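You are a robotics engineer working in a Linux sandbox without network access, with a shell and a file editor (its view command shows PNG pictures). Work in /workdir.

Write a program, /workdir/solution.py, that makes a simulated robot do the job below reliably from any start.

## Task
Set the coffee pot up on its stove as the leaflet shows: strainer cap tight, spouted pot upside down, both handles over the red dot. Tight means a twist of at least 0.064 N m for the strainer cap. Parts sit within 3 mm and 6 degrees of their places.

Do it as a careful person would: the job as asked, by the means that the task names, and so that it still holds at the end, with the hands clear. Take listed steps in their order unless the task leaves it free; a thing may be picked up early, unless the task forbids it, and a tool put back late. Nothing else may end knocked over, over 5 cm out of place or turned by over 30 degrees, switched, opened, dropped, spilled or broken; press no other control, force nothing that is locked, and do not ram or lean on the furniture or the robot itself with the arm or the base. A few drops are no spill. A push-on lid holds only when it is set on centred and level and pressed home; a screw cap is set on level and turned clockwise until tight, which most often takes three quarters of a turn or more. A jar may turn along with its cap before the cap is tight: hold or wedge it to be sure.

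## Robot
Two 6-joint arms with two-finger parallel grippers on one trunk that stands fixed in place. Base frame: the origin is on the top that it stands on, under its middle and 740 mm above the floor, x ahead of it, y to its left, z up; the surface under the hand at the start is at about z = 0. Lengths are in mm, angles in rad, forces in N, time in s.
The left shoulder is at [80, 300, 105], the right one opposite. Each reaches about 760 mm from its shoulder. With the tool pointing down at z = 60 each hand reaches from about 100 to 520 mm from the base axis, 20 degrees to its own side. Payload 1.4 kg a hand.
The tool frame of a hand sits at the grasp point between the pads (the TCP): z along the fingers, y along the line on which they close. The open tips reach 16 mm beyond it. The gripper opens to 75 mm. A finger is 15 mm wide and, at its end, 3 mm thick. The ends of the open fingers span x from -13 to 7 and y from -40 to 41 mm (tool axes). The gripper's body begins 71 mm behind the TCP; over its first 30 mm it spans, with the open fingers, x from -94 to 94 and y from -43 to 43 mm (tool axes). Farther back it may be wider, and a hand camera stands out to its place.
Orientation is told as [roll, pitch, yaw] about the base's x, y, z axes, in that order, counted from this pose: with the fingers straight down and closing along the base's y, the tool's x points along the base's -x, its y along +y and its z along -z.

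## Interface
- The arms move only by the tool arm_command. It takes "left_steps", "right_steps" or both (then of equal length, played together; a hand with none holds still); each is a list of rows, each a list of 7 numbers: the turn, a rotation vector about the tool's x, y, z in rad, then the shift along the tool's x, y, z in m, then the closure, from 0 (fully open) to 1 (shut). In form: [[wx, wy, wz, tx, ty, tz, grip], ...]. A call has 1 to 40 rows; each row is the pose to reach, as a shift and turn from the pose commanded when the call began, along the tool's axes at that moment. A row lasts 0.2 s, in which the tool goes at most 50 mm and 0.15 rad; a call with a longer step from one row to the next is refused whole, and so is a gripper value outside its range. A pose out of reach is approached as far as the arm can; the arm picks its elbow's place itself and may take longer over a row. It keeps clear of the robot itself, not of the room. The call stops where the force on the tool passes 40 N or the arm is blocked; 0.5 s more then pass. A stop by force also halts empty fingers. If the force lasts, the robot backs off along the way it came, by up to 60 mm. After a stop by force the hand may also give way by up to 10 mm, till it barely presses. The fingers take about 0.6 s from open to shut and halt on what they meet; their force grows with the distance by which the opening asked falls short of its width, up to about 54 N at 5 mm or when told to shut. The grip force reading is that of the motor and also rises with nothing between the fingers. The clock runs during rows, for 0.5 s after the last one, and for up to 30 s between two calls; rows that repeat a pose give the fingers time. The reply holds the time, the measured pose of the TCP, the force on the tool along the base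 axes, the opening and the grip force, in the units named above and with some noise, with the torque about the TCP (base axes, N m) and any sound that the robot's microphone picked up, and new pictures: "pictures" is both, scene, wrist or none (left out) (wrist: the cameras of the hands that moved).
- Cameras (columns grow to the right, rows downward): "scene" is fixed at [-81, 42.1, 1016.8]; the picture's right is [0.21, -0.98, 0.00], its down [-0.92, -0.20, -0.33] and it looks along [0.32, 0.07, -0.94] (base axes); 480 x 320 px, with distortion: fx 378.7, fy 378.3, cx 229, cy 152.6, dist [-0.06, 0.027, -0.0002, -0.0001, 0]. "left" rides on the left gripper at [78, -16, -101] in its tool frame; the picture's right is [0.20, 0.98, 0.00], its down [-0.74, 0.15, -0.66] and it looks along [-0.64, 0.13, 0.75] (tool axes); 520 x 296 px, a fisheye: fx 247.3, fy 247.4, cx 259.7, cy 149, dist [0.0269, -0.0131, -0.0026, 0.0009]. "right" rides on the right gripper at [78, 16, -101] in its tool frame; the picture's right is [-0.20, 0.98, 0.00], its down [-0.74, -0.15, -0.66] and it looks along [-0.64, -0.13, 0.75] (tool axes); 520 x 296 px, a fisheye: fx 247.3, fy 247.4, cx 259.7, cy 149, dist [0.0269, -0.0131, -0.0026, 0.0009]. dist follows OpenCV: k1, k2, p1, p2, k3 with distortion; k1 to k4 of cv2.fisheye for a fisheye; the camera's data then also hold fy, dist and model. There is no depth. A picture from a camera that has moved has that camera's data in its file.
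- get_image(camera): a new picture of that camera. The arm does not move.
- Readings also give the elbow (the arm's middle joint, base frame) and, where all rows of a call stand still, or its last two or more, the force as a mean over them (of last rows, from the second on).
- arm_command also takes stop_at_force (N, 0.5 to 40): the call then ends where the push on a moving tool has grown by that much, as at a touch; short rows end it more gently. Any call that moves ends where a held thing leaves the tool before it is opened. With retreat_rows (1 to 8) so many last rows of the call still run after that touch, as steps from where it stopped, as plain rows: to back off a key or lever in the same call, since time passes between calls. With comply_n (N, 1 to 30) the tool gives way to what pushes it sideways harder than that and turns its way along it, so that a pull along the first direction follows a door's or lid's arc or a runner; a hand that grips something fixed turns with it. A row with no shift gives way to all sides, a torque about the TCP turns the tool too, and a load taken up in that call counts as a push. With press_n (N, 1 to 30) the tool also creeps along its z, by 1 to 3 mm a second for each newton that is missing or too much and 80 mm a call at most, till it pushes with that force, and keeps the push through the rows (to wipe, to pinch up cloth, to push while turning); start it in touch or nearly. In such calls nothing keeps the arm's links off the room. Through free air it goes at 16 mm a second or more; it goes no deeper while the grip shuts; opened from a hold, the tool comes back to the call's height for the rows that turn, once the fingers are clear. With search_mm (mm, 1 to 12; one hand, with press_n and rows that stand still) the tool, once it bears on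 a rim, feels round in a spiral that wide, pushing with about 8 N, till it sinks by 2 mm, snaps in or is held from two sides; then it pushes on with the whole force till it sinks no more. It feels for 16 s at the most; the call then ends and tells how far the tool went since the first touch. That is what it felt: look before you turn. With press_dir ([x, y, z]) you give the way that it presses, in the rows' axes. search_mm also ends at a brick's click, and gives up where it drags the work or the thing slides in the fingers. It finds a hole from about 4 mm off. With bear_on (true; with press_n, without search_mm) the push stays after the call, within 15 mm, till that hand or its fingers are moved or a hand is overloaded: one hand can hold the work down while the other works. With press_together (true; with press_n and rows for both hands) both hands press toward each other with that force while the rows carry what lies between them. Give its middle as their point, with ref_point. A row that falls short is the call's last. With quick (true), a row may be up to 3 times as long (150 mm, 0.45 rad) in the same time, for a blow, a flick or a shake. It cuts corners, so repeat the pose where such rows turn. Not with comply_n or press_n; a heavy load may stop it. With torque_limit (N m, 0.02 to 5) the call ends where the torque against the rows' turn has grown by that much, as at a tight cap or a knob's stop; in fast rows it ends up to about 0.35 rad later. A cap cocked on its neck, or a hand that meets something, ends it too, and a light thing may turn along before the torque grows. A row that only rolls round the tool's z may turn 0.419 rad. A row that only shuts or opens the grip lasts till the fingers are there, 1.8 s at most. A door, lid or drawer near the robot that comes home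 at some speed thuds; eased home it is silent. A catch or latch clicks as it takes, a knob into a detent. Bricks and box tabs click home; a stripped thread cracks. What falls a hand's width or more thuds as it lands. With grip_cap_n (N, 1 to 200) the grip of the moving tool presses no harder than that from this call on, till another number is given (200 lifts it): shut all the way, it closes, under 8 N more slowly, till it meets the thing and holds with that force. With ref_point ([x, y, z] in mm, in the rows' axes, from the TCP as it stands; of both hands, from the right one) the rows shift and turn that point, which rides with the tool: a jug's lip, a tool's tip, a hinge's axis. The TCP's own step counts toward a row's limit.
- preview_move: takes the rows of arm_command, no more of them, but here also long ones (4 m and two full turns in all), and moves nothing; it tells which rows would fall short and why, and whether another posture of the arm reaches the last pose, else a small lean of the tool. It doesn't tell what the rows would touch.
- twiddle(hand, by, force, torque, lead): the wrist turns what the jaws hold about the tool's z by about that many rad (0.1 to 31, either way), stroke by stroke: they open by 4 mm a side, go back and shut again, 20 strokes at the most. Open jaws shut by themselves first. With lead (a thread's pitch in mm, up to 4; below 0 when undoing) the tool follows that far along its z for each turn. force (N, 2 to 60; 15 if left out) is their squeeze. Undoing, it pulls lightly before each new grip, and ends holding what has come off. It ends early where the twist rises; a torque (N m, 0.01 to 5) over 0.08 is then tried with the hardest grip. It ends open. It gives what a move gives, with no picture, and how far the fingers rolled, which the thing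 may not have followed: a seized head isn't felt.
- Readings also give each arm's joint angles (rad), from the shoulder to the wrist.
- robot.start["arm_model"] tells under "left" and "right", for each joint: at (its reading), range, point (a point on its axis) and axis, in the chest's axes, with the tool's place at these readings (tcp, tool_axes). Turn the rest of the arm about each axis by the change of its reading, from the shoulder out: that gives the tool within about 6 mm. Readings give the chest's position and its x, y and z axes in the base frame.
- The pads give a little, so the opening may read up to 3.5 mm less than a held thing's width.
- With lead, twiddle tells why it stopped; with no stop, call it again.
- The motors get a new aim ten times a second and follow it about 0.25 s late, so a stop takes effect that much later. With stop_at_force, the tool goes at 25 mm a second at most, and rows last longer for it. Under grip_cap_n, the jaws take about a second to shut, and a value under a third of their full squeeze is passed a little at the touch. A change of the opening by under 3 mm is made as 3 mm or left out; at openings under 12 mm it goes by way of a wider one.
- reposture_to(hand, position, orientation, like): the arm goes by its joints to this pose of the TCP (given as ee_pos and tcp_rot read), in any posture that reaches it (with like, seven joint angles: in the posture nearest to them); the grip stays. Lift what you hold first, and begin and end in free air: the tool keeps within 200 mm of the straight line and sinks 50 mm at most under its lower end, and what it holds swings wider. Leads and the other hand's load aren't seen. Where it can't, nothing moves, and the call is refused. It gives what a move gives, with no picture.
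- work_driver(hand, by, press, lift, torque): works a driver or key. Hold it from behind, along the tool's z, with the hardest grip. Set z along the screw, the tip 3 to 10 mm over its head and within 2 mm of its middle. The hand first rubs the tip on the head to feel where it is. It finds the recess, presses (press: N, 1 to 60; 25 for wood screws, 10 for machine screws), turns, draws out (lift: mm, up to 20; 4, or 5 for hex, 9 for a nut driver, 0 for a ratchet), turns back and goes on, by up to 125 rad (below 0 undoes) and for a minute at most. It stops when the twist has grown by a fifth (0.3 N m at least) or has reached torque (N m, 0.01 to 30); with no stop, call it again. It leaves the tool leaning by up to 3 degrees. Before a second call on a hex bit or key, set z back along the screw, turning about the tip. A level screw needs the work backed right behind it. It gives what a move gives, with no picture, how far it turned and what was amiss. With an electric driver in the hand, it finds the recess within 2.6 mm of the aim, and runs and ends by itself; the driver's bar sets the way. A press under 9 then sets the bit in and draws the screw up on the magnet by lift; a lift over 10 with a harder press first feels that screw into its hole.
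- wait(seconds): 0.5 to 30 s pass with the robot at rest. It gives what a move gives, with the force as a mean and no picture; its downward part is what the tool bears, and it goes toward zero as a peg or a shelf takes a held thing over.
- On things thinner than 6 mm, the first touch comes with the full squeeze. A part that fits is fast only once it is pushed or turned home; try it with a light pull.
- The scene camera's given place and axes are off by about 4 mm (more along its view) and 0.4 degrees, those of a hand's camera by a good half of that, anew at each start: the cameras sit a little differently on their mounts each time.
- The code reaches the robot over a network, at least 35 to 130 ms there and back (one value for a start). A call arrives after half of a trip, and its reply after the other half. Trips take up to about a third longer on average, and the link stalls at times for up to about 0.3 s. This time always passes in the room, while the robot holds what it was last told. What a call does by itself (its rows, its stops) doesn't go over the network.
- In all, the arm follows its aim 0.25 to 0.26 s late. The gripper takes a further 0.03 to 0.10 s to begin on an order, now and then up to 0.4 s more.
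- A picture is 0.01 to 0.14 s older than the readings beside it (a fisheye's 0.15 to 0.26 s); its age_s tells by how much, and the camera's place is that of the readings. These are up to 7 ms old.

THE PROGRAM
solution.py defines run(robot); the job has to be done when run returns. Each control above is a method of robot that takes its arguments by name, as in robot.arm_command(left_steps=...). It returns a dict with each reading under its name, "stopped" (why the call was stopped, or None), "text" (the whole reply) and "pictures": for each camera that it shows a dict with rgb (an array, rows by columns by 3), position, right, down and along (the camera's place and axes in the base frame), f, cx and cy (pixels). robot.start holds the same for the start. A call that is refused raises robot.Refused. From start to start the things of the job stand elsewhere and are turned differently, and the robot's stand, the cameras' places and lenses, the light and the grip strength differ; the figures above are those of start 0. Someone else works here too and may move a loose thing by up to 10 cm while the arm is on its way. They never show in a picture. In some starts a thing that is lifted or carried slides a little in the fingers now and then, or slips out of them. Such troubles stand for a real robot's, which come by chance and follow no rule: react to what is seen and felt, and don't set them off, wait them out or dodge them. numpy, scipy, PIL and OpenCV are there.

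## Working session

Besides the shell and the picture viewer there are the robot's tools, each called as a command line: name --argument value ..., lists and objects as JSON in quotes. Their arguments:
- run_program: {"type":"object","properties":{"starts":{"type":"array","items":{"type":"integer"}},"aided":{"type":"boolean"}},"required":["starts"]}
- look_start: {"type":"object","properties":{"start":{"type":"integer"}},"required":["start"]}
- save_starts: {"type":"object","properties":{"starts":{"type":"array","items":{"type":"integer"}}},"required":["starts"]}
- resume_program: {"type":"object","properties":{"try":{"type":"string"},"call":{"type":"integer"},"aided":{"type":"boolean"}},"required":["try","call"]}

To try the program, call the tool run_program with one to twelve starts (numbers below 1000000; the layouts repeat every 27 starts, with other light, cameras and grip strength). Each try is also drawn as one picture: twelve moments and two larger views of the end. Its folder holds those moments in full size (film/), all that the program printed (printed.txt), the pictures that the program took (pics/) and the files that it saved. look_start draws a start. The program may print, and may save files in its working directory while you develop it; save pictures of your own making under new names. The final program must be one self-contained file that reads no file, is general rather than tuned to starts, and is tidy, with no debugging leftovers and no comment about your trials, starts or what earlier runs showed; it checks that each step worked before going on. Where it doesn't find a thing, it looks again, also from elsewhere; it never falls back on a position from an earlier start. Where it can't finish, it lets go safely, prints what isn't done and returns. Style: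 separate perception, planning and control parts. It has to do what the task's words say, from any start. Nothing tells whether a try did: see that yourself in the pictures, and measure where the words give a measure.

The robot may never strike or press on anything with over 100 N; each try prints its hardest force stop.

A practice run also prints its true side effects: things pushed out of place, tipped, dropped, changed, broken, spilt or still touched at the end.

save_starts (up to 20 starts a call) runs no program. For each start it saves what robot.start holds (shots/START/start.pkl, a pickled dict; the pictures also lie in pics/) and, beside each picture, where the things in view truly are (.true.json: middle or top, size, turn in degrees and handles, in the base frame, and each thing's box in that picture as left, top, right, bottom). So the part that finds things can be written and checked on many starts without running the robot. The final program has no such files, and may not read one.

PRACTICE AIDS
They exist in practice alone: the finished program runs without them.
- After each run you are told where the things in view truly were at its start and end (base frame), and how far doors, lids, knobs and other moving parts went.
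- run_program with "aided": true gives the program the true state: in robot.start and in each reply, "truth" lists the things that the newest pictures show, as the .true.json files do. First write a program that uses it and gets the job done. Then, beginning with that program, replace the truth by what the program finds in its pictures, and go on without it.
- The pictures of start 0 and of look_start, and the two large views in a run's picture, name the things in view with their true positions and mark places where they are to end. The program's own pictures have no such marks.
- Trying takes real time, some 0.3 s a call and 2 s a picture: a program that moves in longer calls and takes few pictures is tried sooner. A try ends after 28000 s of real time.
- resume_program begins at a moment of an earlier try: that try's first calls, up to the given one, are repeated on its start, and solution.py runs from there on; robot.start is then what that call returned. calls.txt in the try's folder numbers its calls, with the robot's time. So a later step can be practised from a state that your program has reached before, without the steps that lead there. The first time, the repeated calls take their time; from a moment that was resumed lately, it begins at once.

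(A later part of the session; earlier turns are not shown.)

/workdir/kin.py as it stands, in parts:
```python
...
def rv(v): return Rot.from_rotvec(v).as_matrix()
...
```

```bash
cd /workdir; cat > vis.py <<'EOF'
import numpy as np, cv2, pickle
from kin import *
np.set_printoptions(precision=3,suppress=True,linewidth=170)
class Cam:
    def __init__(s,pic):
        s.rgb=pic['rgb']; s.p=np.array(pic['position'],float)
        R=np.array([pic['right'],pic['down'],pic['along']]).T; u,_,v=np.linalg.svd(R); s.R=u@v
        s.f=np.array([pic['f'],pic['fy']]); s.c=np.array([pic['cx'],pic['cy']]); s.d=np.array(pic['dist']); s.fish=pic['model']=='fisheye'
    def projc(s,X):
        if s.fish:
            r=np.hypot(X[...,0],X[...,1])+1e-9; t=np.arctan2(r,X[...,2]); t2=t*t; k=s.d
            return X[...,:2]*((t*(1+t2*(k[0]+t2*(k[1]+t2*(k[2]+t2*k[3])))))/r)[...,None]*s.f+s.c
        x=X[...,0]/X[...,2]; y=X[...,1]/X[...,2]; r2=x*x+y*y; k1,k2,p1,p2,k3=s.d
        g=1+r2*(k1+r2*(k2+r2*k3))
        return np.stack([x*g+2*p1*x*y+p2*(r2+2*x*x),y*g+p1*(r2+2*y*y)+2*p2*x*y],-1)*s.f+s.c
    def proj(s,X): return s.projc((np.asarray(X,float)-s.p)@s.R)
    def rayc(s,uv):
        m=(np.asarray(uv,float)-s.c)/s.f; k=s.d
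        td=np.hypot(m[...,0],m[...,1])+1e-12; t=td.copy()
        for _ in range(8):
            t2=t*t; t=td/(1+t2*(k[0]+t2*(k[1]+t2*(k[2]+t2*k[3]))))
        return np.concatenate([m*(np.sin(t)/td)[...,None],np.cos(t)[...,None]],-1)
def crop(cam,X,half=55,n=330):
    z=X-cam.p; D=np.linalg.norm(z); z/=D
    x=np.cross(z,[0,0,1.]); x/=np.linalg.norm(x); y=np.cross(z,x)
    g=np.linspace(-half,half,n); P=X+g[None,:,None]*x+g[:,None,None]*y
    uv=cam.proj(P).astype(np.float32)
    return cv2.remap(cam.rgb[:,:,::-1],uv[...,0],uv[...,1],cv2.INTER_CUBIC)
def grid(ims,c):
    ims=list(ims)
    while len(ims)%c: ims.append(ims[0]*0)
    return np.vstack([np.hstack(ims[i:i+c]) for i in range(0,len(ims),c)])
EOF
python3 -c "
from vis import *
D=pickle.load(open('runs/005_start26/log.pkl','rb')); T=D['truth']
T['strainer cap']['centre']=[253,300,6]
for n in T:
    t=T[n]; c=np.array(t['centre'],float); a=np.radians(t['yaw']); u=np.array([np.cos(a),np.sin(a),0])
    c=c+u*{'water boiler':-15,'spouted pot':-5,'spirit stove':-20}.get(n,0)
    ims=[crop(Cam(l['pic']),c,{'spirit stove':62,'spouted pot':70,'water boiler':65,'brass burner':35,'strainer cap':40}.get(n,50),360) for l in D['log'] if l['name']==n]
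    if ims: cv2.imwrite('v/'+n.split()[-1]+'.png',grid(ims[:12] if len(ims)<15 else ims[:1]+ims[3:11]+ims[-3:],4)); print(n,len(ims))
"
```

```text
spirit stove 20
brass burner 10
water boiler 8
coffee basket 10
spouted pot 8
strainer cap 8
```

View /workdir/v/stove.png

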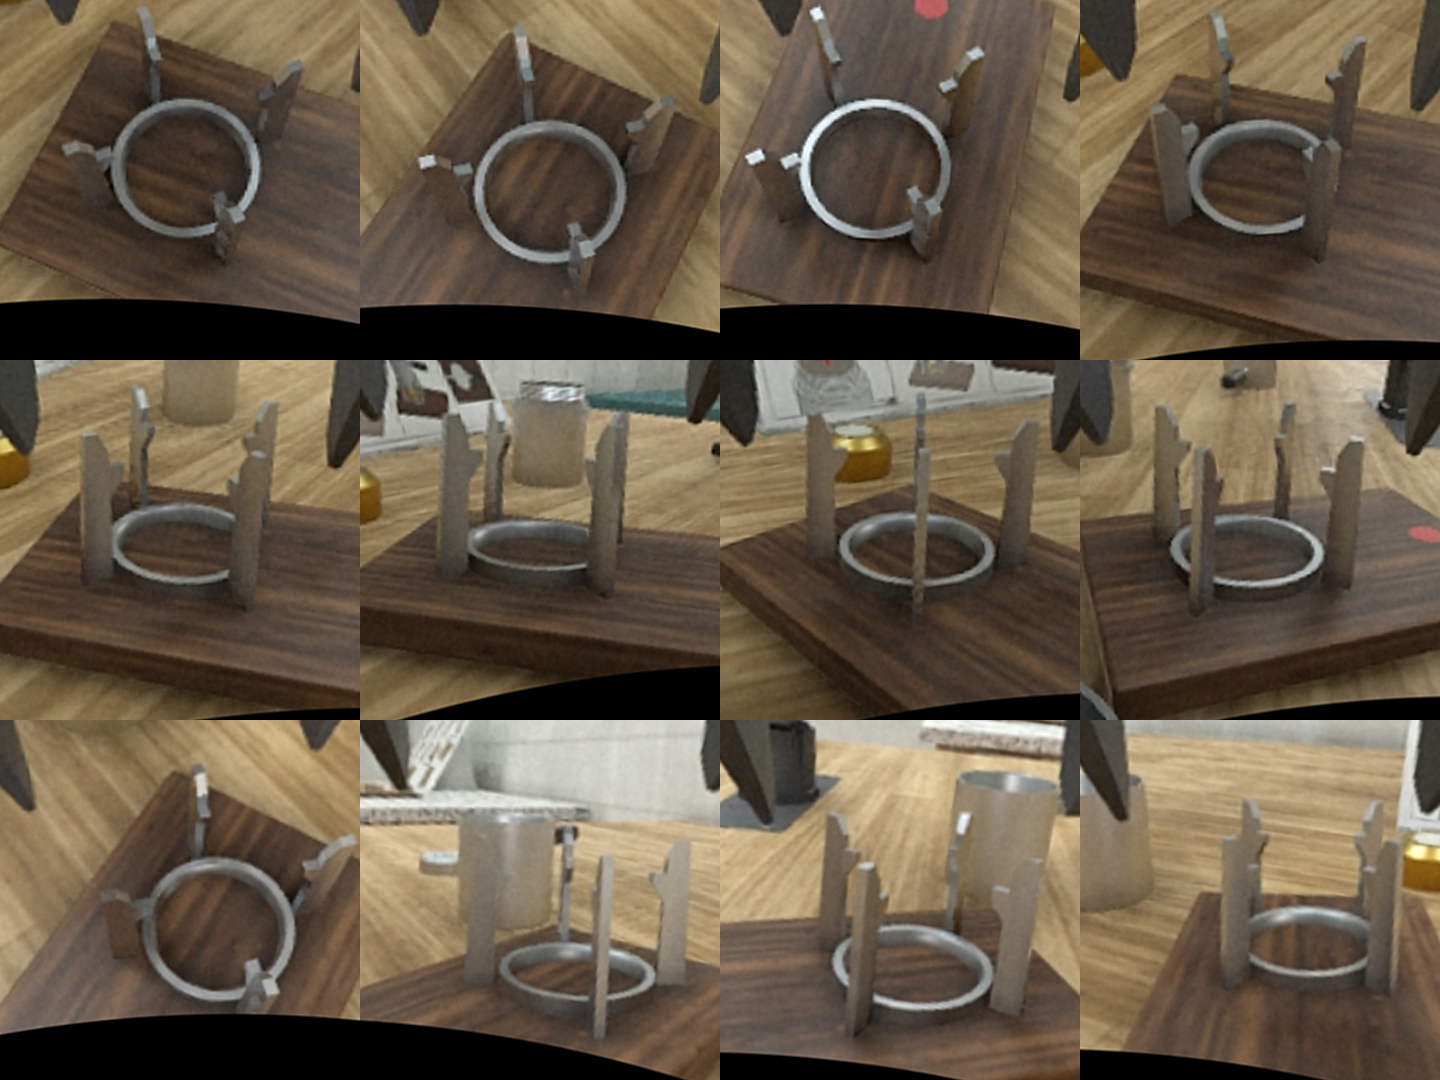

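View /workdir/v/basket.png

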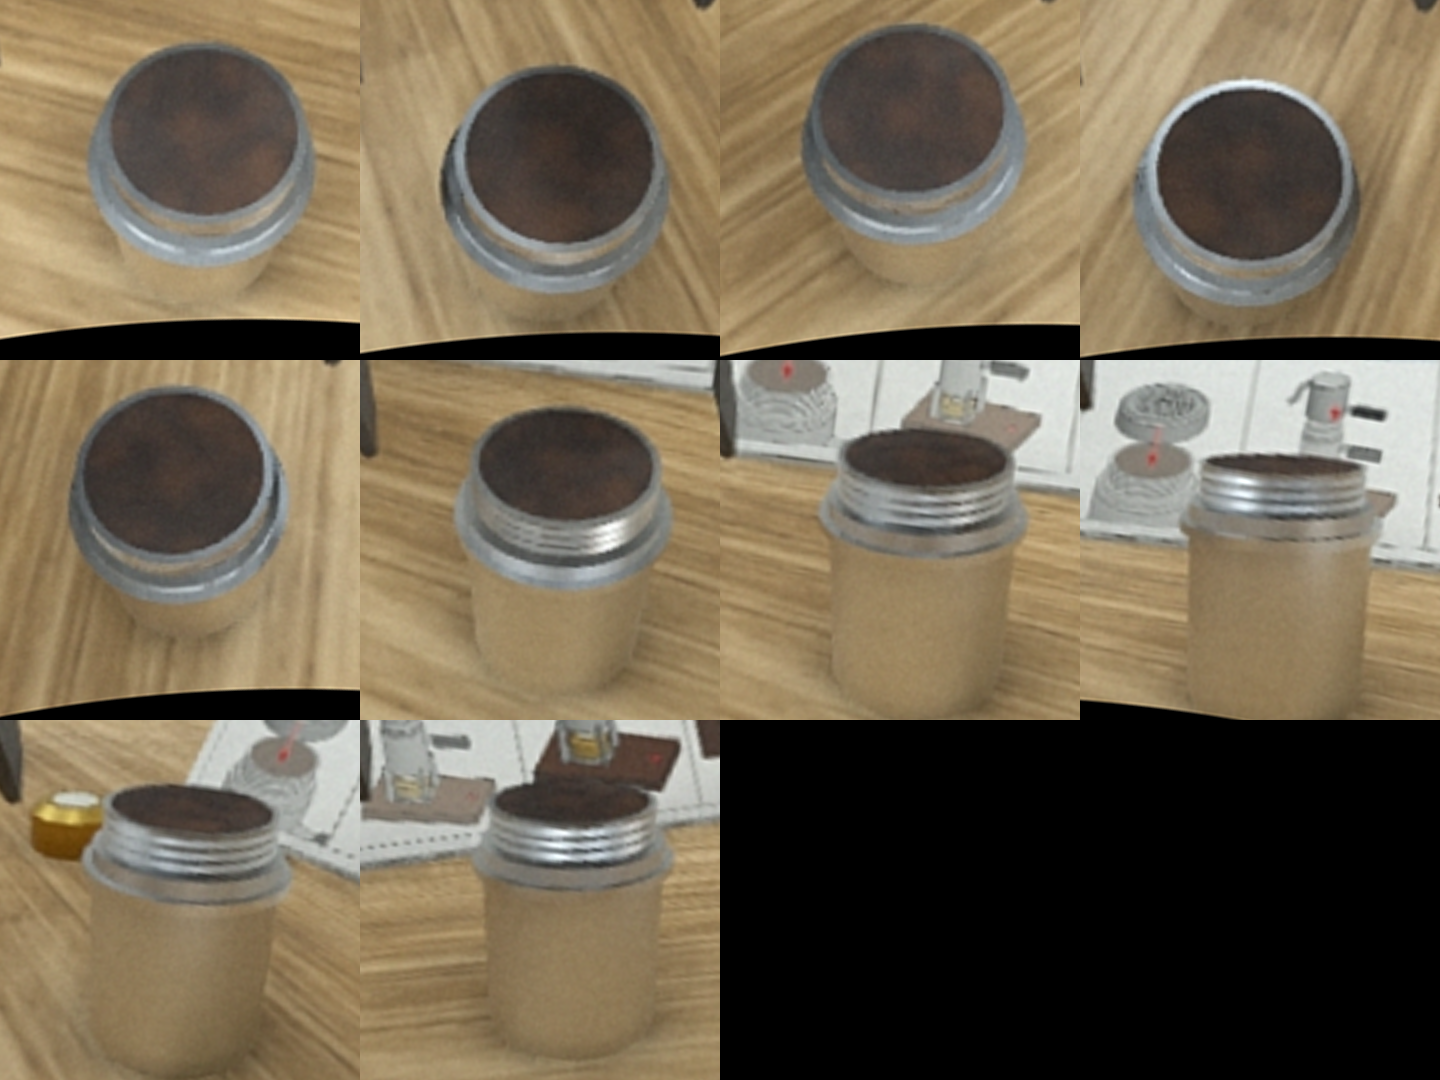

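View /workdir/v/pot.png

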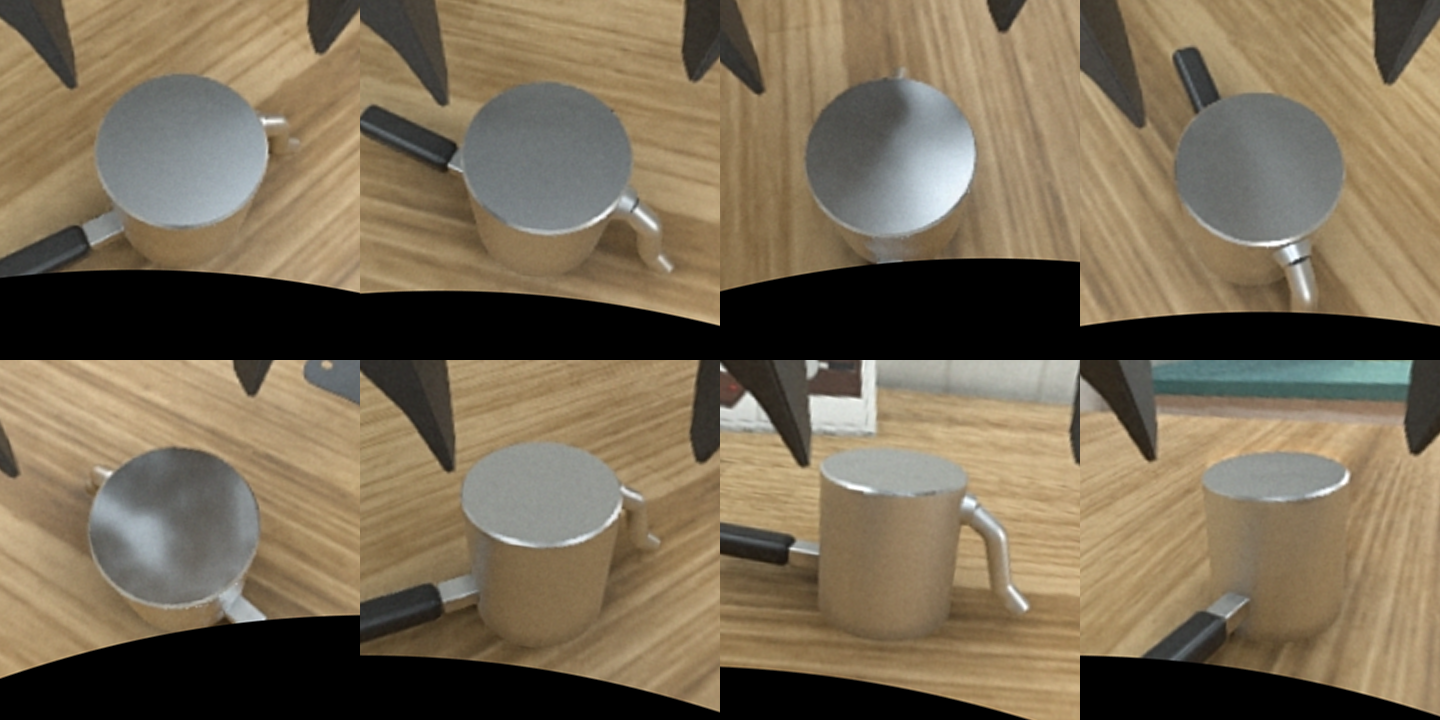

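View /workdir/v/boiler.png

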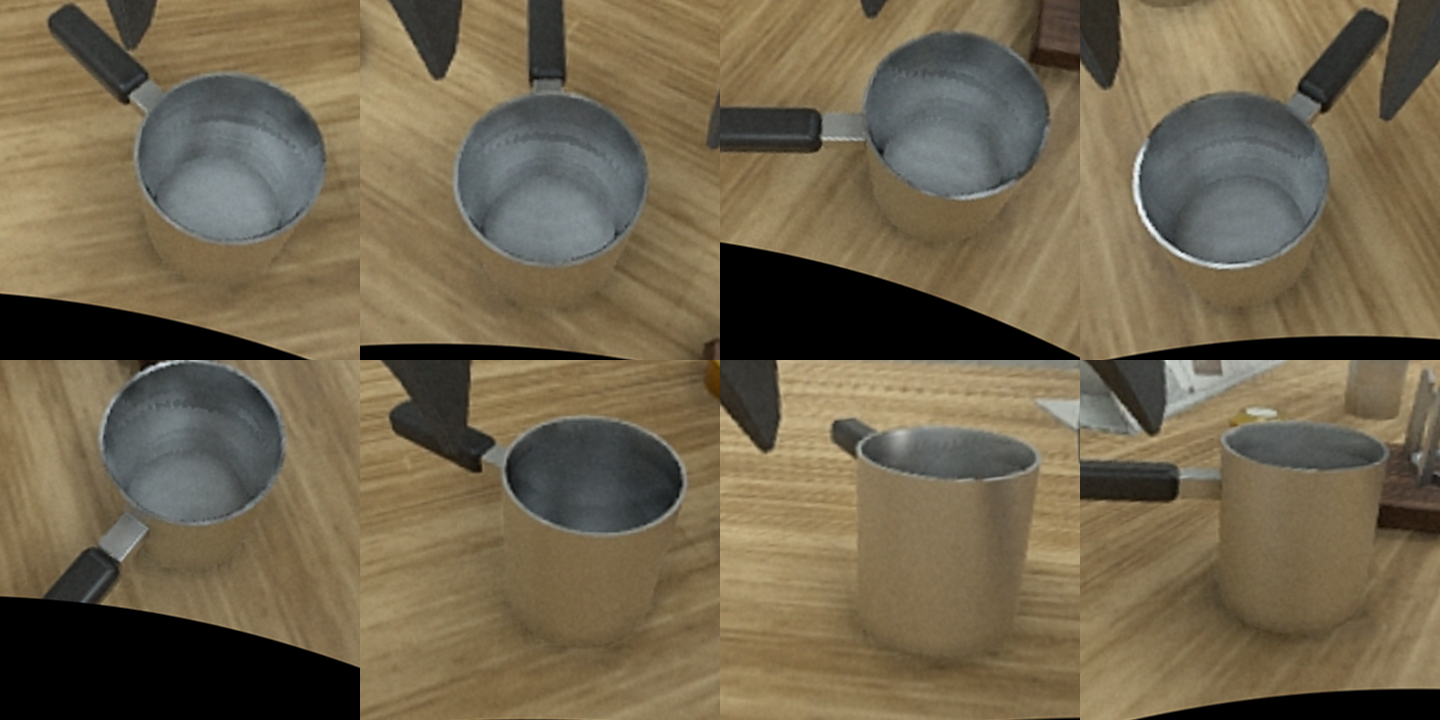

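View /workdir/v/burner.png

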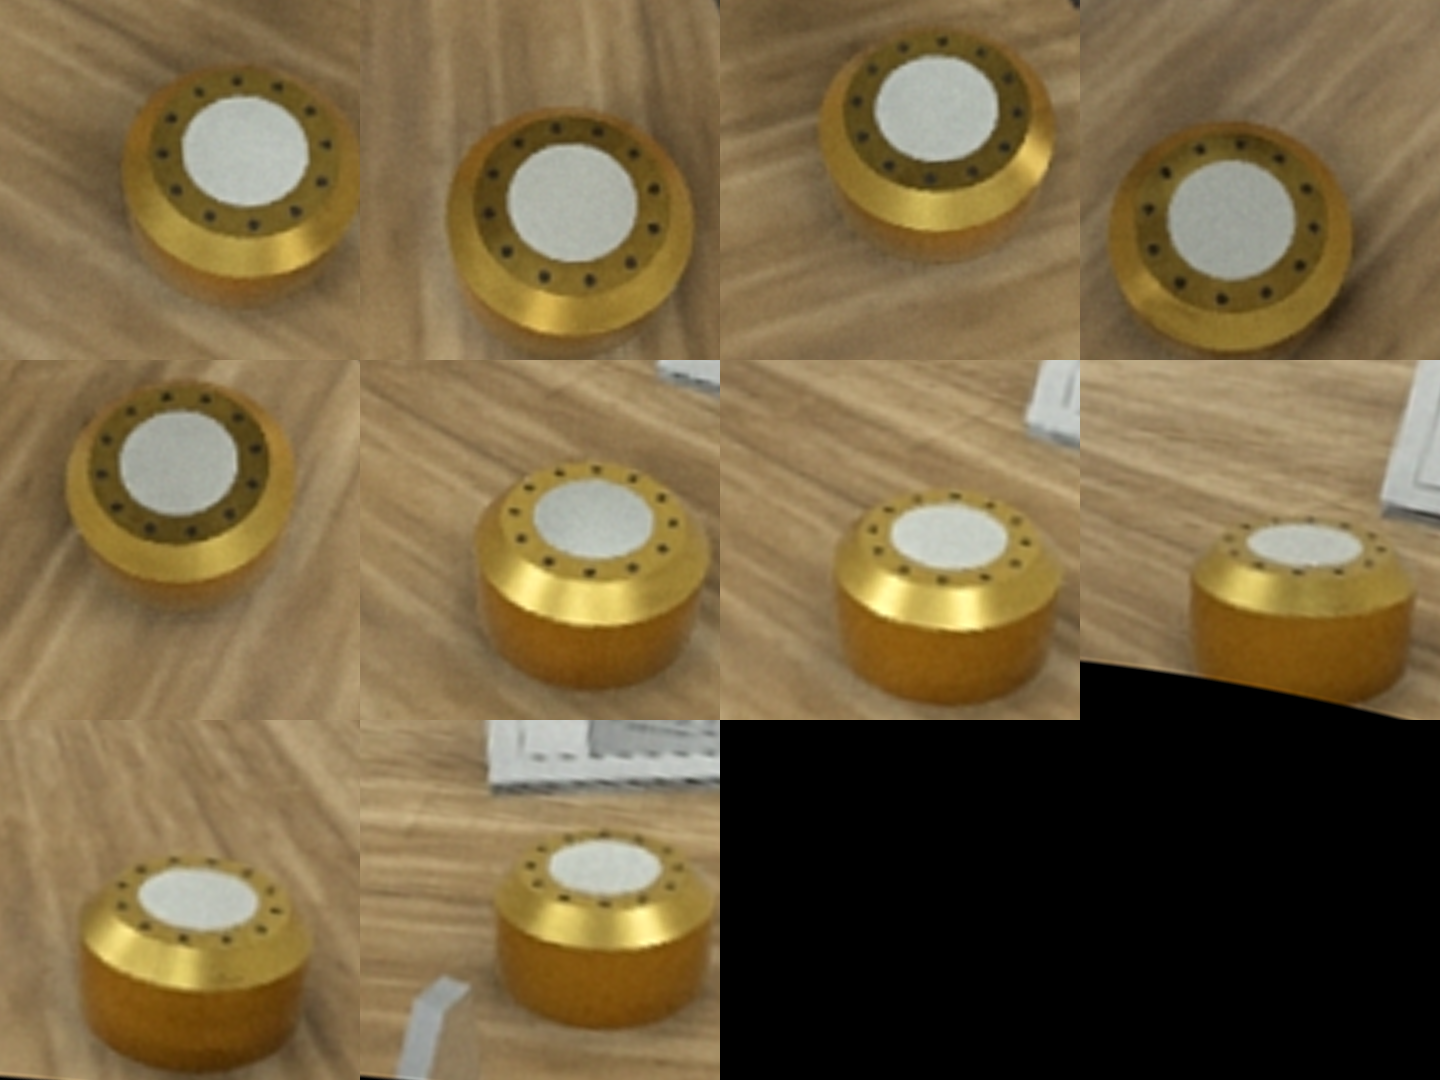

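View /workdir/v/cap.png

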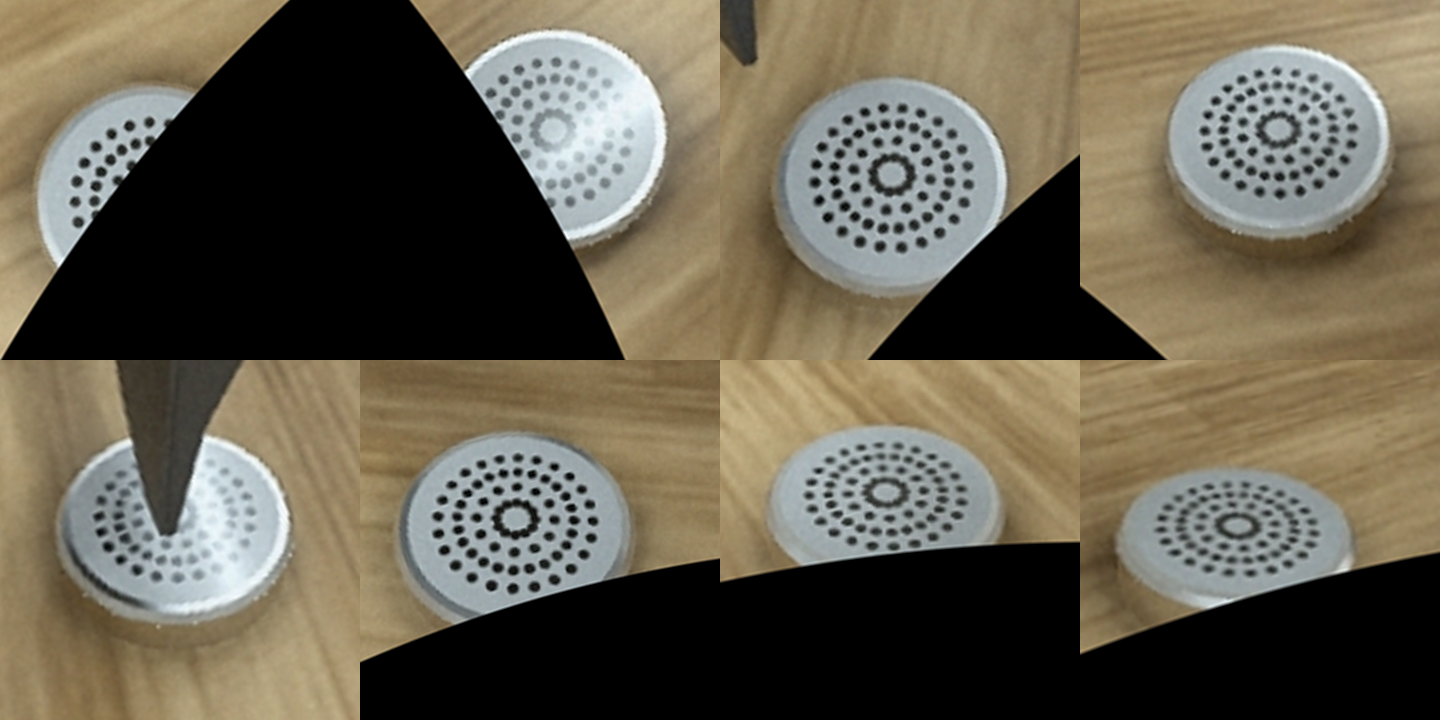

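```bash
cd /workdir; python3 -c "
from vis import *
D=pickle.load(open('runs/005_start26/log.pkl','rb'))
def ortho(cam,x0,y0,n,res):
    g=np.arange(n)*res
    P=np.stack(np.broadcast_arrays(x0+n*res-g[:,None],y0+n*res-g[None,:],0.),-1)
    uv=cam.proj(P).astype(np.float32)
    return cv2.remap(cam.rgb[:,:,::-1],uv[...,0],uv[...,1],cv2.INTER_CUBIC)
L=D['log']
ims=[ortho(Cam(c),100,-100,480,1.0) for c in [D['start']['pictures']['scene'],L[8]['pic'],L[9]['pic'],L[16]['pic'],L[17]['pic'],L[45]['pic']]]
hp=[]
for i in ims:
    g=np.log(cv2.cvtColor(i,cv2.COLOR_BGR2GRAY)+8.0); h=cv2.GaussianBlur(g,(0,0),1)-cv2.GaussianBlur(g,(0,0),5)
    hp.append(np.clip(128+h*1000,0,255).astype(np.uint8))
cv2.imwrite('v/a.png',grid(hp,3))
"
```

```text
(no output)
```

View /workdir/v/a.png

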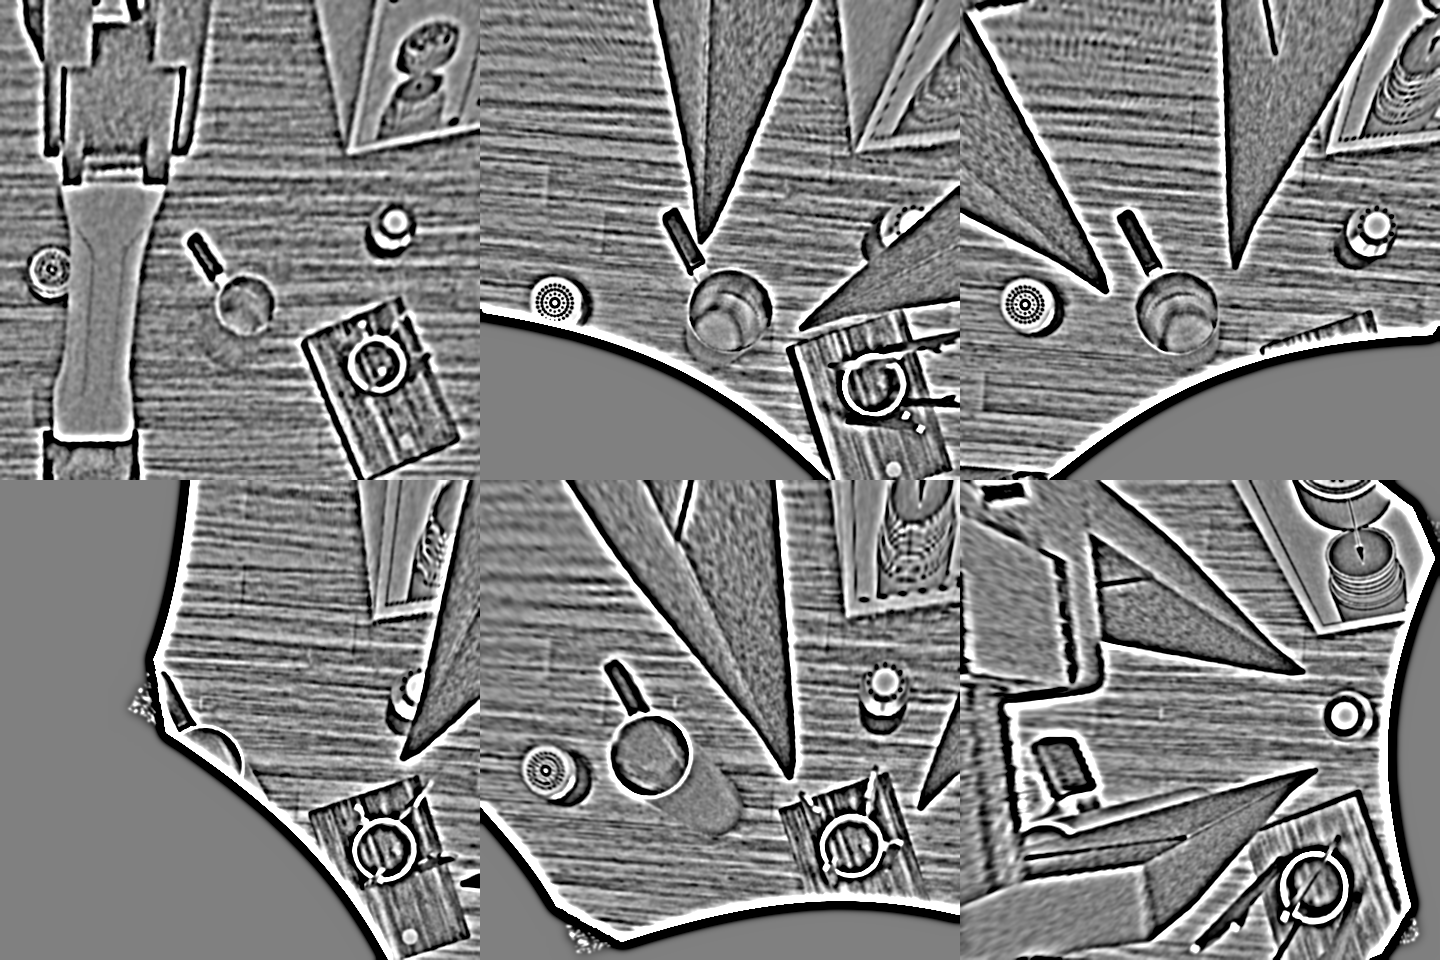

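```bash
cd /workdir
cat > ba0.py <<'EOF'
from vis import *
from scipy.optimize import least_squares
from scipy import sparse
import sys
G0=dict(bx0=-52.,bx1=101.,by=52.,bz=12.,ri=23.5,ro=26.5,rz=18.,dx=80.,dr=6.,wr=11.5,wz=24.,cr=22.,cz=68.,fr=28.,fz=53.,br=28.,pr=27.8,pz=59.6,kr=25.3,kz=11.8,hr=4.0)
def circ(r,z,n,c=(0,0)):
    a=np.arange(n)*2*np.pi/n; N=np.c_[np.cos(a),np.sin(a),0*a]
    return N*r+[c[0],c[1],z],N
def seg(a,b,N,n):
    t=np.linspace(0.06,0.94,n)[:,None]; return np.array(a)*(1-t)+np.array(b)*t,np.tile(np.array(N,float),(n,1))
def model(name,g):
    # list of (P,N,channel,sign(outside-inside),vis)
    if name=='spirit stove':
        x0,x1,y,z=g['bx0'],g['bx1'],g['by'],g['bz']
        E=[seg([x0,-y,z],[x1,-y,z],[0,-1,0],30),seg([x0,y,z],[x1,y,z],[0,1,0],30),seg([x0,-y,z],[x0,y,z],[-1,0,0],20),seg([x1,-y,z],[x1,y,z],[1,0,0],20)]
        return [(*e,0,1,'far') for e in E]+[(e[0]*[1,1,0],e[1],0,1,'near') for e in E]+[(*circ(g['ro'],g['rz'],48),0,-1,'far'),(*circ(g['ri'],g['rz'],48),0,1,'near'),(*circ(g['dr'],g['bz'],20,(g['dx'],0)),2,-1,'all')]
    if name=='brass burner': return [(*circ(g['wr'],g['wz'],32),3,-1,'all')]
    if name=='coffee basket': return [(*circ(g['cr'],g['cz'],48),0,1,'all'),(*circ(g['fr'],g['fz'],48),1,1,'near')]
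    if name=='water boiler': return [(*circ(g['br'],60,64),1,1,'all')]
    if name=='spouted pot': return [(*circ(g['pr'],g['pz'],64),1,1,'all')]
    if name=='strainer cap': return [(*circ(g['kr'],g['kz'],48),1,1,'all')]
def feats(rgb):
    f=rgb.astype(np.float32); r,g,b=f[...,0],f[...,1],f[...,2]
    return [(r+2*g+b)/4,r-b,r-g,b]
def samp(img,uv):
    uv=uv.astype(np.float32); sh=uv.shape[:-1]; uv=uv.reshape(sh[0],-1,2)
    return cv2.remap(img,uv[...,0],uv[...,1],cv2.INTER_LINEAR,borderMode=cv2.BORDER_REPLICATE).reshape(sh)
def Rz(a): return rv([0,0,a])
def flat(name,g):
    M=model(name,g)
    return np.vstack([m[0] for m in M]),np.vstack([m[1] for m in M]),np.concatenate([[m[2]]*len(m[0]) for m in M]),np.concatenate([[m[3]]*len(m[0]) for m in M]),np.concatenate([[m[4]]*len(m[0]) for m in M])
def fingermask(log,h):
    a=np.median([l['pic']['rgb'] for l in log if l['hand']==h],0); 
    b=np.percentile([l['pic']['rgb'][...,0].astype(float)-l['pic']['rgb'][...,2] for l in log if l['hand']==h],70,axis=0)
    c=np.percentile([l['pic']['rgb'].mean(-1) for l in log if l['hand']==h],75,axis=0)
    m=((c<95)&(b<30)).astype(np.uint8); m[:3]=1;m[-3:]=1;m[:,:3]=1;m[:,-3:]=1
    return cv2.dilate(m,np.ones((7,7)))>0
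CYL={'coffee basket':(27,68),'water boiler':(28,60),'spouted pot':(28,60),'brass burner':(22,22),'strainer cap':(25,12)}
def geom(cam,name,g,poses,mask):
    P,N,ch,sg,vis=flat(name,g); x,y,a=poses[name]; R=Rz(a)
    P=P@R.T+[x,y,0]; N=N@R.T; Tn=np.cross([0,0,1.],N)
    uv=cam.proj(P); t=cam.proj(P+0.1*Tn)-uv; t/=np.linalg.norm(t,axis=1)[:,None]; n=np.c_[t[:,1],-t[:,0]]
    n*=np.sign(((cam.proj(P+0.1*N)-uv)*n).sum(1))[:,None]
    v=cam.p-P; D=np.linalg.norm(v,axis=1); f=(v*N).sum(1)/D
    ok=np.where(vis=='far',f<-0.02,np.where(vis=='near',f>0.05,True))&(D<420)&(v[:,2]/D>0.25)&((P-cam.p)@cam.R[:,2]>0)
    ii=np.round(uv).astype(int); ok&=(ii[:,0]>=0)&(ii[:,0]<520)&(ii[:,1]>=0)&(ii[:,1]<296)
    ok&=~mask[np.clip(ii[:,1],0,295),np.clip(ii[:,0],0,519)]
    for o,(r,hh) in CYL.items():
        if o==name or o not in poses: continue
        for s in np.linspace(0,0.6,25):
            Q=P+s*v; ok&=~((np.hypot(*(Q[:,:2]-poses[o][:2]).T)<r+3)&(Q[:,2]<hh+2))
    return uv,n,ch,sg,ok
def profiles(F,uv,n,ch,sg,W):
    s=np.arange(-W-3,W+3.01,0.5); t=np.c_[-n[:,1],n[:,0]]
    Q=uv[:,None,None]+s[None,:,None,None]*n[:,None,None]+np.array([-1.,0,1])[None,None,:,None]*t[:,None,None]
    pr=np.zeros(Q.shape[:2])
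    for c in set(ch): pr[ch==c]=samp(F[c],Q[ch==c]).mean(-1)
    from scipy.ndimage import gaussian_filter1d
    d=gaussian_filter1d(pr,1.4,axis=1,order=1)*2*sg[:,None]
    return s[6:-6],d[:,6:-6]
def measure(F,uv,n,ch,sg,W):
    s,d=profiles(F,uv,n,ch,sg,W); k=np.argmax(d*np.exp(-0.5*(s/W)**2),1); i=np.arange(len(k))
    for _ in range(2):
        k=np.clip(k,1,len(s)-2); k=k+np.argmax(np.c_[d[i,k-1],d[i,k],d[i,k+1]],1)-1
    ok=(k>0)&(k<len(s)-1); k=np.clip(k,1,len(s)-2)
    a,b,c=d[i,k-1],d[i,k],d[i,k+1]; off=s[k]+0.25*(a-c)/np.minimum(a-2*b+c,-1e-6)
    return off,b,ok&(b>4)&(b>=a)&(b>=c)
def moved(cam0,e):
    import copy; c=copy.copy(cam0); c.p=cam0.p+e[:3]; c.R=rv(e[3:]/200)@cam0.R; return c
def coarse(cam0,F,g,poses,mask):
    Gx=[cv2.Sobel(cv2.GaussianBlur(f,(0,0),1.5),-1,1,0,ksize=1)/2 for f in F]; Gy=[cv2.Sobel(cv2.GaussianBlur(f,(0,0),1.5),-1,0,1,ksize=1)/2 for f in F]
    pts=[]
    for name in poses:
        uv,n,ch,sg,ok=geom(cam0,name,g,poses,mask)
        P=flat(name,g)[0]@Rz(poses[name][2]).T+[*poses[name][:2],0]
        pts.append((P[ok],n[ok],ch[ok],sg[ok]))
    P,n,ch,sg=[np.concatenate(x) for x in zip(*pts)]
    J=np.stack([(moved(cam0,np.eye(6)[k]*0.1).proj(P)-cam0.proj(P))/0.1 for k in range(6)],-1); uv=cam0.proj(P)
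    rng=np.random.default_rng(0); mu=np.zeros(6); C=np.diag([6,6,6,10,10,10.])**2
    def score(E):
        Q=uv[:,None]+np.einsum('pak,ek->pea',J,E); sc=np.zeros(Q.shape[:2])
        for c in set(ch):
            m=ch==c; sc[m]=(samp(Gx[c],Q[m])*n[m,:1]+samp(Gy[c],Q[m])*n[m,1:])*sg[m,None]
        return np.clip(sc,-2,9).sum(0)
    E=rng.multivariate_normal(mu,C,6000)
    for it in range(14):
        sc=score(E)-0.5*((E/[6,6,6,10,10,10.])**2).sum(1)*8; el=E[np.argsort(-sc)[:60 if it<6 else 30]]
        E=np.vstack([el,el[rng.integers(len(el),size=1500)]+rng.multivariate_normal(mu,0.3*np.cov(el.T)+0.02*np.eye(6),1500)])
    return el[0]
def solve(log,T,g,free,W=(3,2,2,1.5),E=None):
    off={'water boiler':-30,'spouted pot':-14.5,'spirit stove':-24.5}
    poses={n:np.array([t['centre'][0]+off.get(n,0)*np.cos(np.radians(t['yaw'])),t['centre'][1]+off.get(n,0)*np.sin(np.radians(t['yaw'])),np.radians(t['yaw'])]) for n,t in T.items() if n!='leaflet'}
    p0={n:p.copy() for n,p in poses.items()}
    masks={h:fingermask(log,h) for h in set(l['hand'] for l in log)}
    cams=[Cam(l['pic']) for l in log]; Fs=[feats(c.rgb) for c in cams]
    if E is None: E=np.array([coarse(c,F,g,poses,masks[l['hand']]) for c,F,l in zip(cams,Fs,log)])
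    names=list(poses); g=dict(g); g00=dict(g)
    for w in W:
      obs=[]
      for i,l in enumerate(log):
        c=moved(cams[i],E[i])
        for name in names:
            uv,n,ch,sg,ok=geom(c,name,g,poses,masks[l['hand']])
            if ok.sum()<8: continue
            idx=np.nonzero(ok)[0]; o,st,k=measure(Fs[i],uv[ok],n[ok],ch[ok],sg[ok],w); idx=idx[k]
            if len(idx)>5: obs.append((i,name,idx,uv[idx]+o[k,None]*n[idx],n[idx]))
      for it in range(3):
        nP=len(log)*6+len(names)*3+len(free); H=np.zeros((nP,nP)); b=np.zeros(nP); allr=[]
        base={n:flat(n,g)[0] for n in names}; dG={n:[(flat(n,{**g,f:g[f]+1})[0]-base[n]) for f in free] for n in names}
        for i,name,idx,m,n in obs:
            def res(e,p,P): return ((moved(cams[i],e).proj(P@Rz(p[2]).T+[p[0],p[1],0])-m)*n).sum(1)
            P=base[name][idx]; p=poses[name]; r=res(E[i],p,P)
            J=[(res(E[i]+1e-3*v,p,P)-r)/1e-3 for v in np.eye(6)]+[(res(E[i],p+1e-5*v,P)-r)/1e-5 for v in np.eye(3)]+[(res(E[i],p,P+1e-3*d[idx])-r)/1e-3 if d.any() else 0*r for d in dG[name]]
            J=np.array(J).T; wt=1/(1+(r/0.4)**2)/0.6**2; allr.append(r)
            cols=np.r_[6*i+np.arange(6),6*len(log)+3*names.index(name)+np.arange(3),nP-len(free)+np.arange(len(free))].astype(int)
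            H[np.ix_(cols,cols)]+=J.T@(J*wt[:,None]); b[cols]+=J.T@(r*wt)
        pr=np.r_[np.tile([1/8,1/8,1/8,1/15,1/15,1/15],len(log)),np.tile([2,2,150],len(names)),[1/2]*len(free)]**2
        x=np.r_[E.ravel(),np.concatenate([poses[n]-p0[n] for n in names]),[g[f]-g00[f] for f in free]]
        H+=np.diag(pr); d=-np.linalg.solve(H,b+pr*x)
        E=E+d[:6*len(log)].reshape(-1,6)
        for k,n in enumerate(names): poses[n]=poses[n]+d[6*len(log)+3*k:][:3]
        for k,f in enumerate(free): g[f]+=d[nP-len(free)+k]
      print(w,np.median(np.abs(np.concatenate(allr))),sum(map(len,allr)))
    C=np.linalg.inv(H)
    return E,g,poses,p0,[C[6*i:6*i+6,6*i:6*i+6] for i in range(len(log))],obs,masks
if __name__=='__main__':
    D=pickle.load(open('runs/005_start26/log.pkl','rb')); T=D['truth']; T['strainer cap']['centre']=[253,300,6]; log=D['log']
    free=['bx0','bx1','by','bz','ri','ro','rz','dx','dr','wr','wz','cr','cz','fr','fz','br','pr','pz','kr','kz']
    E,g,poses,p0,C,obs,masks=solve(log,T,G0,free,(4,3,2,2,1.5))
    print({k:round(float(v),2) for k,v in g.items()}); 
    for n in poses: print(n,poses[n]-p0[n])
    for l,e,c in zip(log,E,C): print(l['hand'][0],l['name'][-6:],np.round(e[:3],1),np.round(np.degrees(e[3:]/200),2),np.round(np.sqrt(np.diag(c)),1))
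    pickle.dump((E,g,poses,C,obs,masks),open('ba5.pkl','wb'))
EOF
time python3 ba0.py
```

```text
4 0.19321757383482027 8707
3 0.15880787130819837 8784
2 0.14981284466773886 8671
2 0.14904655709015754 8675
1.5 0.1456108585454803 8561
{'bx0': -55.03, 'bx1': 97.96, 'by': 51.55, 'bz': 14.01, 'ri': 23.97, 'ro': 27.27, 'rz': 20.55, 'dx': 80.75, 'dr': 7.02, 'wr': 11.15, 'wz': 22.91, 'cr': 21.32, 'cz': 65.9, 'fr': 28.37, 'fz': 50.38, 'br': 28.21, 'pr': 28.1, 'pz': 58.29, 'kr': 25.29, 'kz': 12.15, 'hr': 4.0}
spirit stove [-1.792 -1.497 -0.003]
brass burner [ 1.727 -0.27   0.   ]
water boiler [ 0.395  0.554 -0.   ]
coffee basket [ 1.431 -1.284  0.   ]
spouted pot [-0.379  0.121  0.   ]
strainer cap [-0.072  1.816 -0.   ]
l er cap [ 0.1 -2.   4.2] [-1.48 -0.11 -0.09] [ 6.3  6.3  2.2  9.1  9.1 15. ]
l er cap [ 5.3 -6.1  6.3] [-0.92 -0.4   0.13] [ 4.9  4.3  2.9  5.5  7.3 14.1]
l er cap [-4.4 -1.5 -2.3] [-0.47  0.35  4.9 ] [0.7 0.5 0.5 0.4 0.8 0.4]
l er cap [2.3 3.2 9. ] [-4.25 -2.47 -1.48] [ 2.2  4.9  1.8  2.9  3.  12. ]
l er cap [-8.1  3.1  1.7] [1.01 0.19 5.11] [2.1 0.8 1.4 1.3 2.5 1.1]
l er cap [-2.9 -0.1  2.6] [-1.9   0.14  0.  ] [ 1.6  4.4  1.2  2.8  2.8 12.7]
l er cap [2.8 4.6 4.4] [-4.12  0.87  0.24] [ 4.8  4.   2.3  3.9  2.4 10.6]
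l er cap [8.5 3.  3.9] [-3.7   4.49 -0.08] [2.4 1.3 1.9 0.8 2.6 2.3]
l boiler [-3.7 -0.9 -2. ] [0.5  0.82 4.78] [0.4 0.4 0.2 0.2 0.2 0.3]
l boiler [ 2.1 -3.7 -1.3] [0.21 0.93 4.5 ] [0.4 0.4 0.3 0.2 0.4 0.3]
l boiler [-7.4  5.6 -2.1] [1.   0.36 5.  ] [0.4 0.4 0.4 0.3 0.4 0.3]
l boiler [ 7.7 -0.7 -2.3] [-0.04  0.89  4.71] [1.  0.4 0.4 0.4 1.6 0.6]
l boiler [-4.1 11.5 -4.2] [0.84 0.42 4.89] [0.4 0.3 0.3 0.2 0.2 0.3]
l boiler [-4.3 -0.6 -2.9] [-0.34  1.48  3.98] [0.4 0.4 0.2 0.2 0.2 0.3]
l boiler [ 1.7  0.  -4.3] [-1.61  1.1   3.25] [0.4 0.5 0.2 0.2 0.3 0.4]
l boiler [-7.8  1.6 -2.1] [-0.46  3.06  3.39] [0.8 0.6 0.4 0.3 0.4 0.6]
l  stove [-5.1  1.  -3.9] [1.23 0.44 4.73] [0.5 0.5 0.3 0.3 0.4 0.3]
l  stove [-0.2 -4.2 -4.8] [1.22 0.68 4.59] [0.4 0.4 0.3 0.2 0.4 0.3]
l  stove [-4.5  8.2 -5.6] [1.26 0.28 4.82] [0.5 0.5 0.4 0.5 0.4 0.3]
l  stove [ 3.8 -3.1 -7.3] [0.94 0.12 4.51] [0.5 0.6 0.4 0.4 0.5 0.4]
l  stove [ 1.5 13.1 -8.7] [0.97 0.65 4.86] [0.5 0.5 0.5 0.6 0.4 0.3]
l  stove [-5.3  1.5 -4.3] [0.83 1.55 4.09] [0.4 0.4 0.2 0.2 0.3 0.3]
l  stove [-4.6  2.1 -4.6] [0.36 2.52 3.25] [0.4 0.4 0.2 0.2 0.2 0.4]
l  stove [-5.3  3.  -5.4] [-0.15  3.2   2.4 ] [0.9 0.6 0.4 0.4 0.4 0.9]
l  stove [-0.3  0.1 -5.6] [-0.75  1.85  3.21] [0.4 0.6 0.3 0.2 0.3 0.5]
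l  stove [-5.6  5.7 -3.8] [1.3  3.22 2.94] [0.5 0.4 0.3 0.3 0.2 0.5]
r ed pot [-6.4 -2.6 -2.6] [-1.56 -1.87 -1.94] [ 3.1  3.1  1.5  2.1  2.2 13.1]
r ed pot [-5.1 -3.3 -0.7] [-2.19 -1.71  1.68] [1.1 0.9 1.4 0.9 1.4 0.6]
r ed pot [-9.6 -5.  -1.2] [-1.56 -2.79 -2.58] [ 3.9  1.6  1.5  2.4  2.4 13.4]
r ed pot [-3.5 -2.3  2. ] [-1.67 -2.63  1.93] [1.3 0.9 1.6 1.1 1.7 0.4]
r ed pot [-10.5  -3.3   1.3] [-2.79 -1.99 -1.  ] [ 2.6  3.2  1.5  2.7  2.4 13.6]
r ed pot [-4.5 -0.3 -2.3] [-2.32 -1.69 -1.83] [ 3.9  4.7  1.4  1.1  1.2 10.1]
r ed pot [-10.8  -1.3   2.9] [-4.56  0.24 -1.69] [2.  6.8 1.2 0.9 0.9 7.8]
r ed pot [-1.3  2.8  3.9] [ 0.27 -1.96 -0.35] [6.5 2.7 1.1 0.8 0.8 8. ]
r basket [-8.  -0.4 -6.4] [ 0.86 -3.67  2.1 ] [0.4 0.4 0.4 0.4 0.3 0.3]
r basket [-6.1  1.3 -4.4] [ 1.57 -3.5   2.17] [0.4 0.4 0.5 0.3 0.3 0.3]
r basket [-11.6   0.9  -5.4] [ 0.34 -3.91  2.59] [1.  0.5 0.6 0.5 1.3 0.4]
r basket [-4.8  4.8  1.6] [ 1.62 -3.05  2.38] [0.5 0.4 0.5 0.5 0.5 0.3]
r basket [-6.5  5.4  0.1] [-0.19 -3.46 -1.8 ] [ 4.4  1.5  0.8  1.8  2.3 12.7]
r basket [-6.5 -0.5 -5.9] [ 0.76 -3.85  1.86] [0.5 0.4 0.4 0.2 0.3 0.3]
r basket [-4.6 -0.7 -4.4] [ 0.55 -4.    1.72] [0.7 0.5 0.4 0.3 0.3 0.5]
r basket [-2.7 -3.7  0.8] [-0.11 -3.94  1.71] [4.8 2.2 2.6 2.  0.9 3.8]
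r basket [-2.4 -2.2 -1.9] [-0.36 -4.99  1.49] [0.8 0.5 0.4 0.2 0.2 0.5]
r basket [-9.4  7.1  1.9] [ 0.9  -1.61  0.48] [0.7 1.5 1.6 0.5 1.6 1.4]
r burner [-8.2  3.7 -6.7] [ 1.61 -2.57  2.66] [0.6 0.3 0.3 0.3 0.6 0.3]
r burner [-6.6  5.4 -5.6] [ 2.18 -2.87  2.31] [0.5 0.3 0.4 0.3 0.5 0.4]
r burner [-10.8   2.6  -6.6] [ 1.59 -3.05  2.57] [1.1 0.7 0.8 0.9 1.5 0.9]
r burner [-6.7  9.5  0.3] [ 1.82 -2.66  2.19] [0.5 0.5 1.  0.7 0.7 0.4]
r burner [-12.7   3.    0.5] [ 2.33 -2.97  2.6 ] [1.5 2.1 1.2 3.2 1.5 1. ]
r burner [-5.7  3.4 -3.9] [ 1.28 -3.    1.98] [0.6 0.4 0.7 0.6 0.7 0.5]
r burner [-5.3  2.5 -2.9] [ 1.45 -3.56  1.82] [0.6 0.6 0.4 0.4 0.4 0.6]
r burner [-7.3  5.4  1.3] [ 1.08 -3.28  0.08] [3.2 3.9 2.2 2.4 2.6 5. ]
r burner [-2.5  4.7 -0.1] [ 0.93 -4.5   1.82] [1.  0.6 0.6 0.6 0.5 0.8]
r burner [-9.8  5.5 -1.2] [ 1.04 -2.57  1.52] [0.4 0.7 0.3 0.3 0.4 0.6]
r  stove [-10.3   3.9  -8.4] [ 2.66 -2.48  2.34] [0.5 0.4 0.4 0.3 0.4 0.3]
r  stove [-11.3   7.9  -5.7] [ 2.69 -2.31  2.32] [0.8 0.7 0.4 0.8 0.7 0.4]
r  stove [-13.7   3.2  -6.6] [ 2.32 -2.53  2.72] [0.4 0.4 0.3 0.2 0.3 0.3]
r  stove [-11.8   9.7  -0.4] [ 3.03 -1.72  2.41] [0.5 0.3 0.3 0.3 0.5 0.3]
r  stove [-16.    4.6  -1.6] [ 2.16 -2.57  2.7 ] [0.4 0.5 0.2 0.3 0.3 0.3]
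r  stove [-9.5  4.4 -6.4] [ 2.49 -2.86  2.14] [0.5 0.4 0.5 0.3 0.4 0.4]
r  stove [-8.7  5.8 -2.6] [ 1.95 -3.15  1.68] [0.5 0.6 0.7 0.6 0.4 0.6]
r  stove [-8.2  3.9  0.6] [ 1.76 -3.34  1.51] [1.2 1.2 0.8 0.6 0.5 1.6]
r  stove [-5.7  6.7 -1.4] [ 2.48 -4.24  1.59] [0.7 0.4 0.4 0.5 0.3 0.5]
r  stove [-12.6   6.1  -2.6] [ 1.41 -2.1   1.81] [0.5 0.7 0.4 0.7 0.3 0.4]
real	0m33.854s
user	0m32.341s
sys	0m1.370s
```

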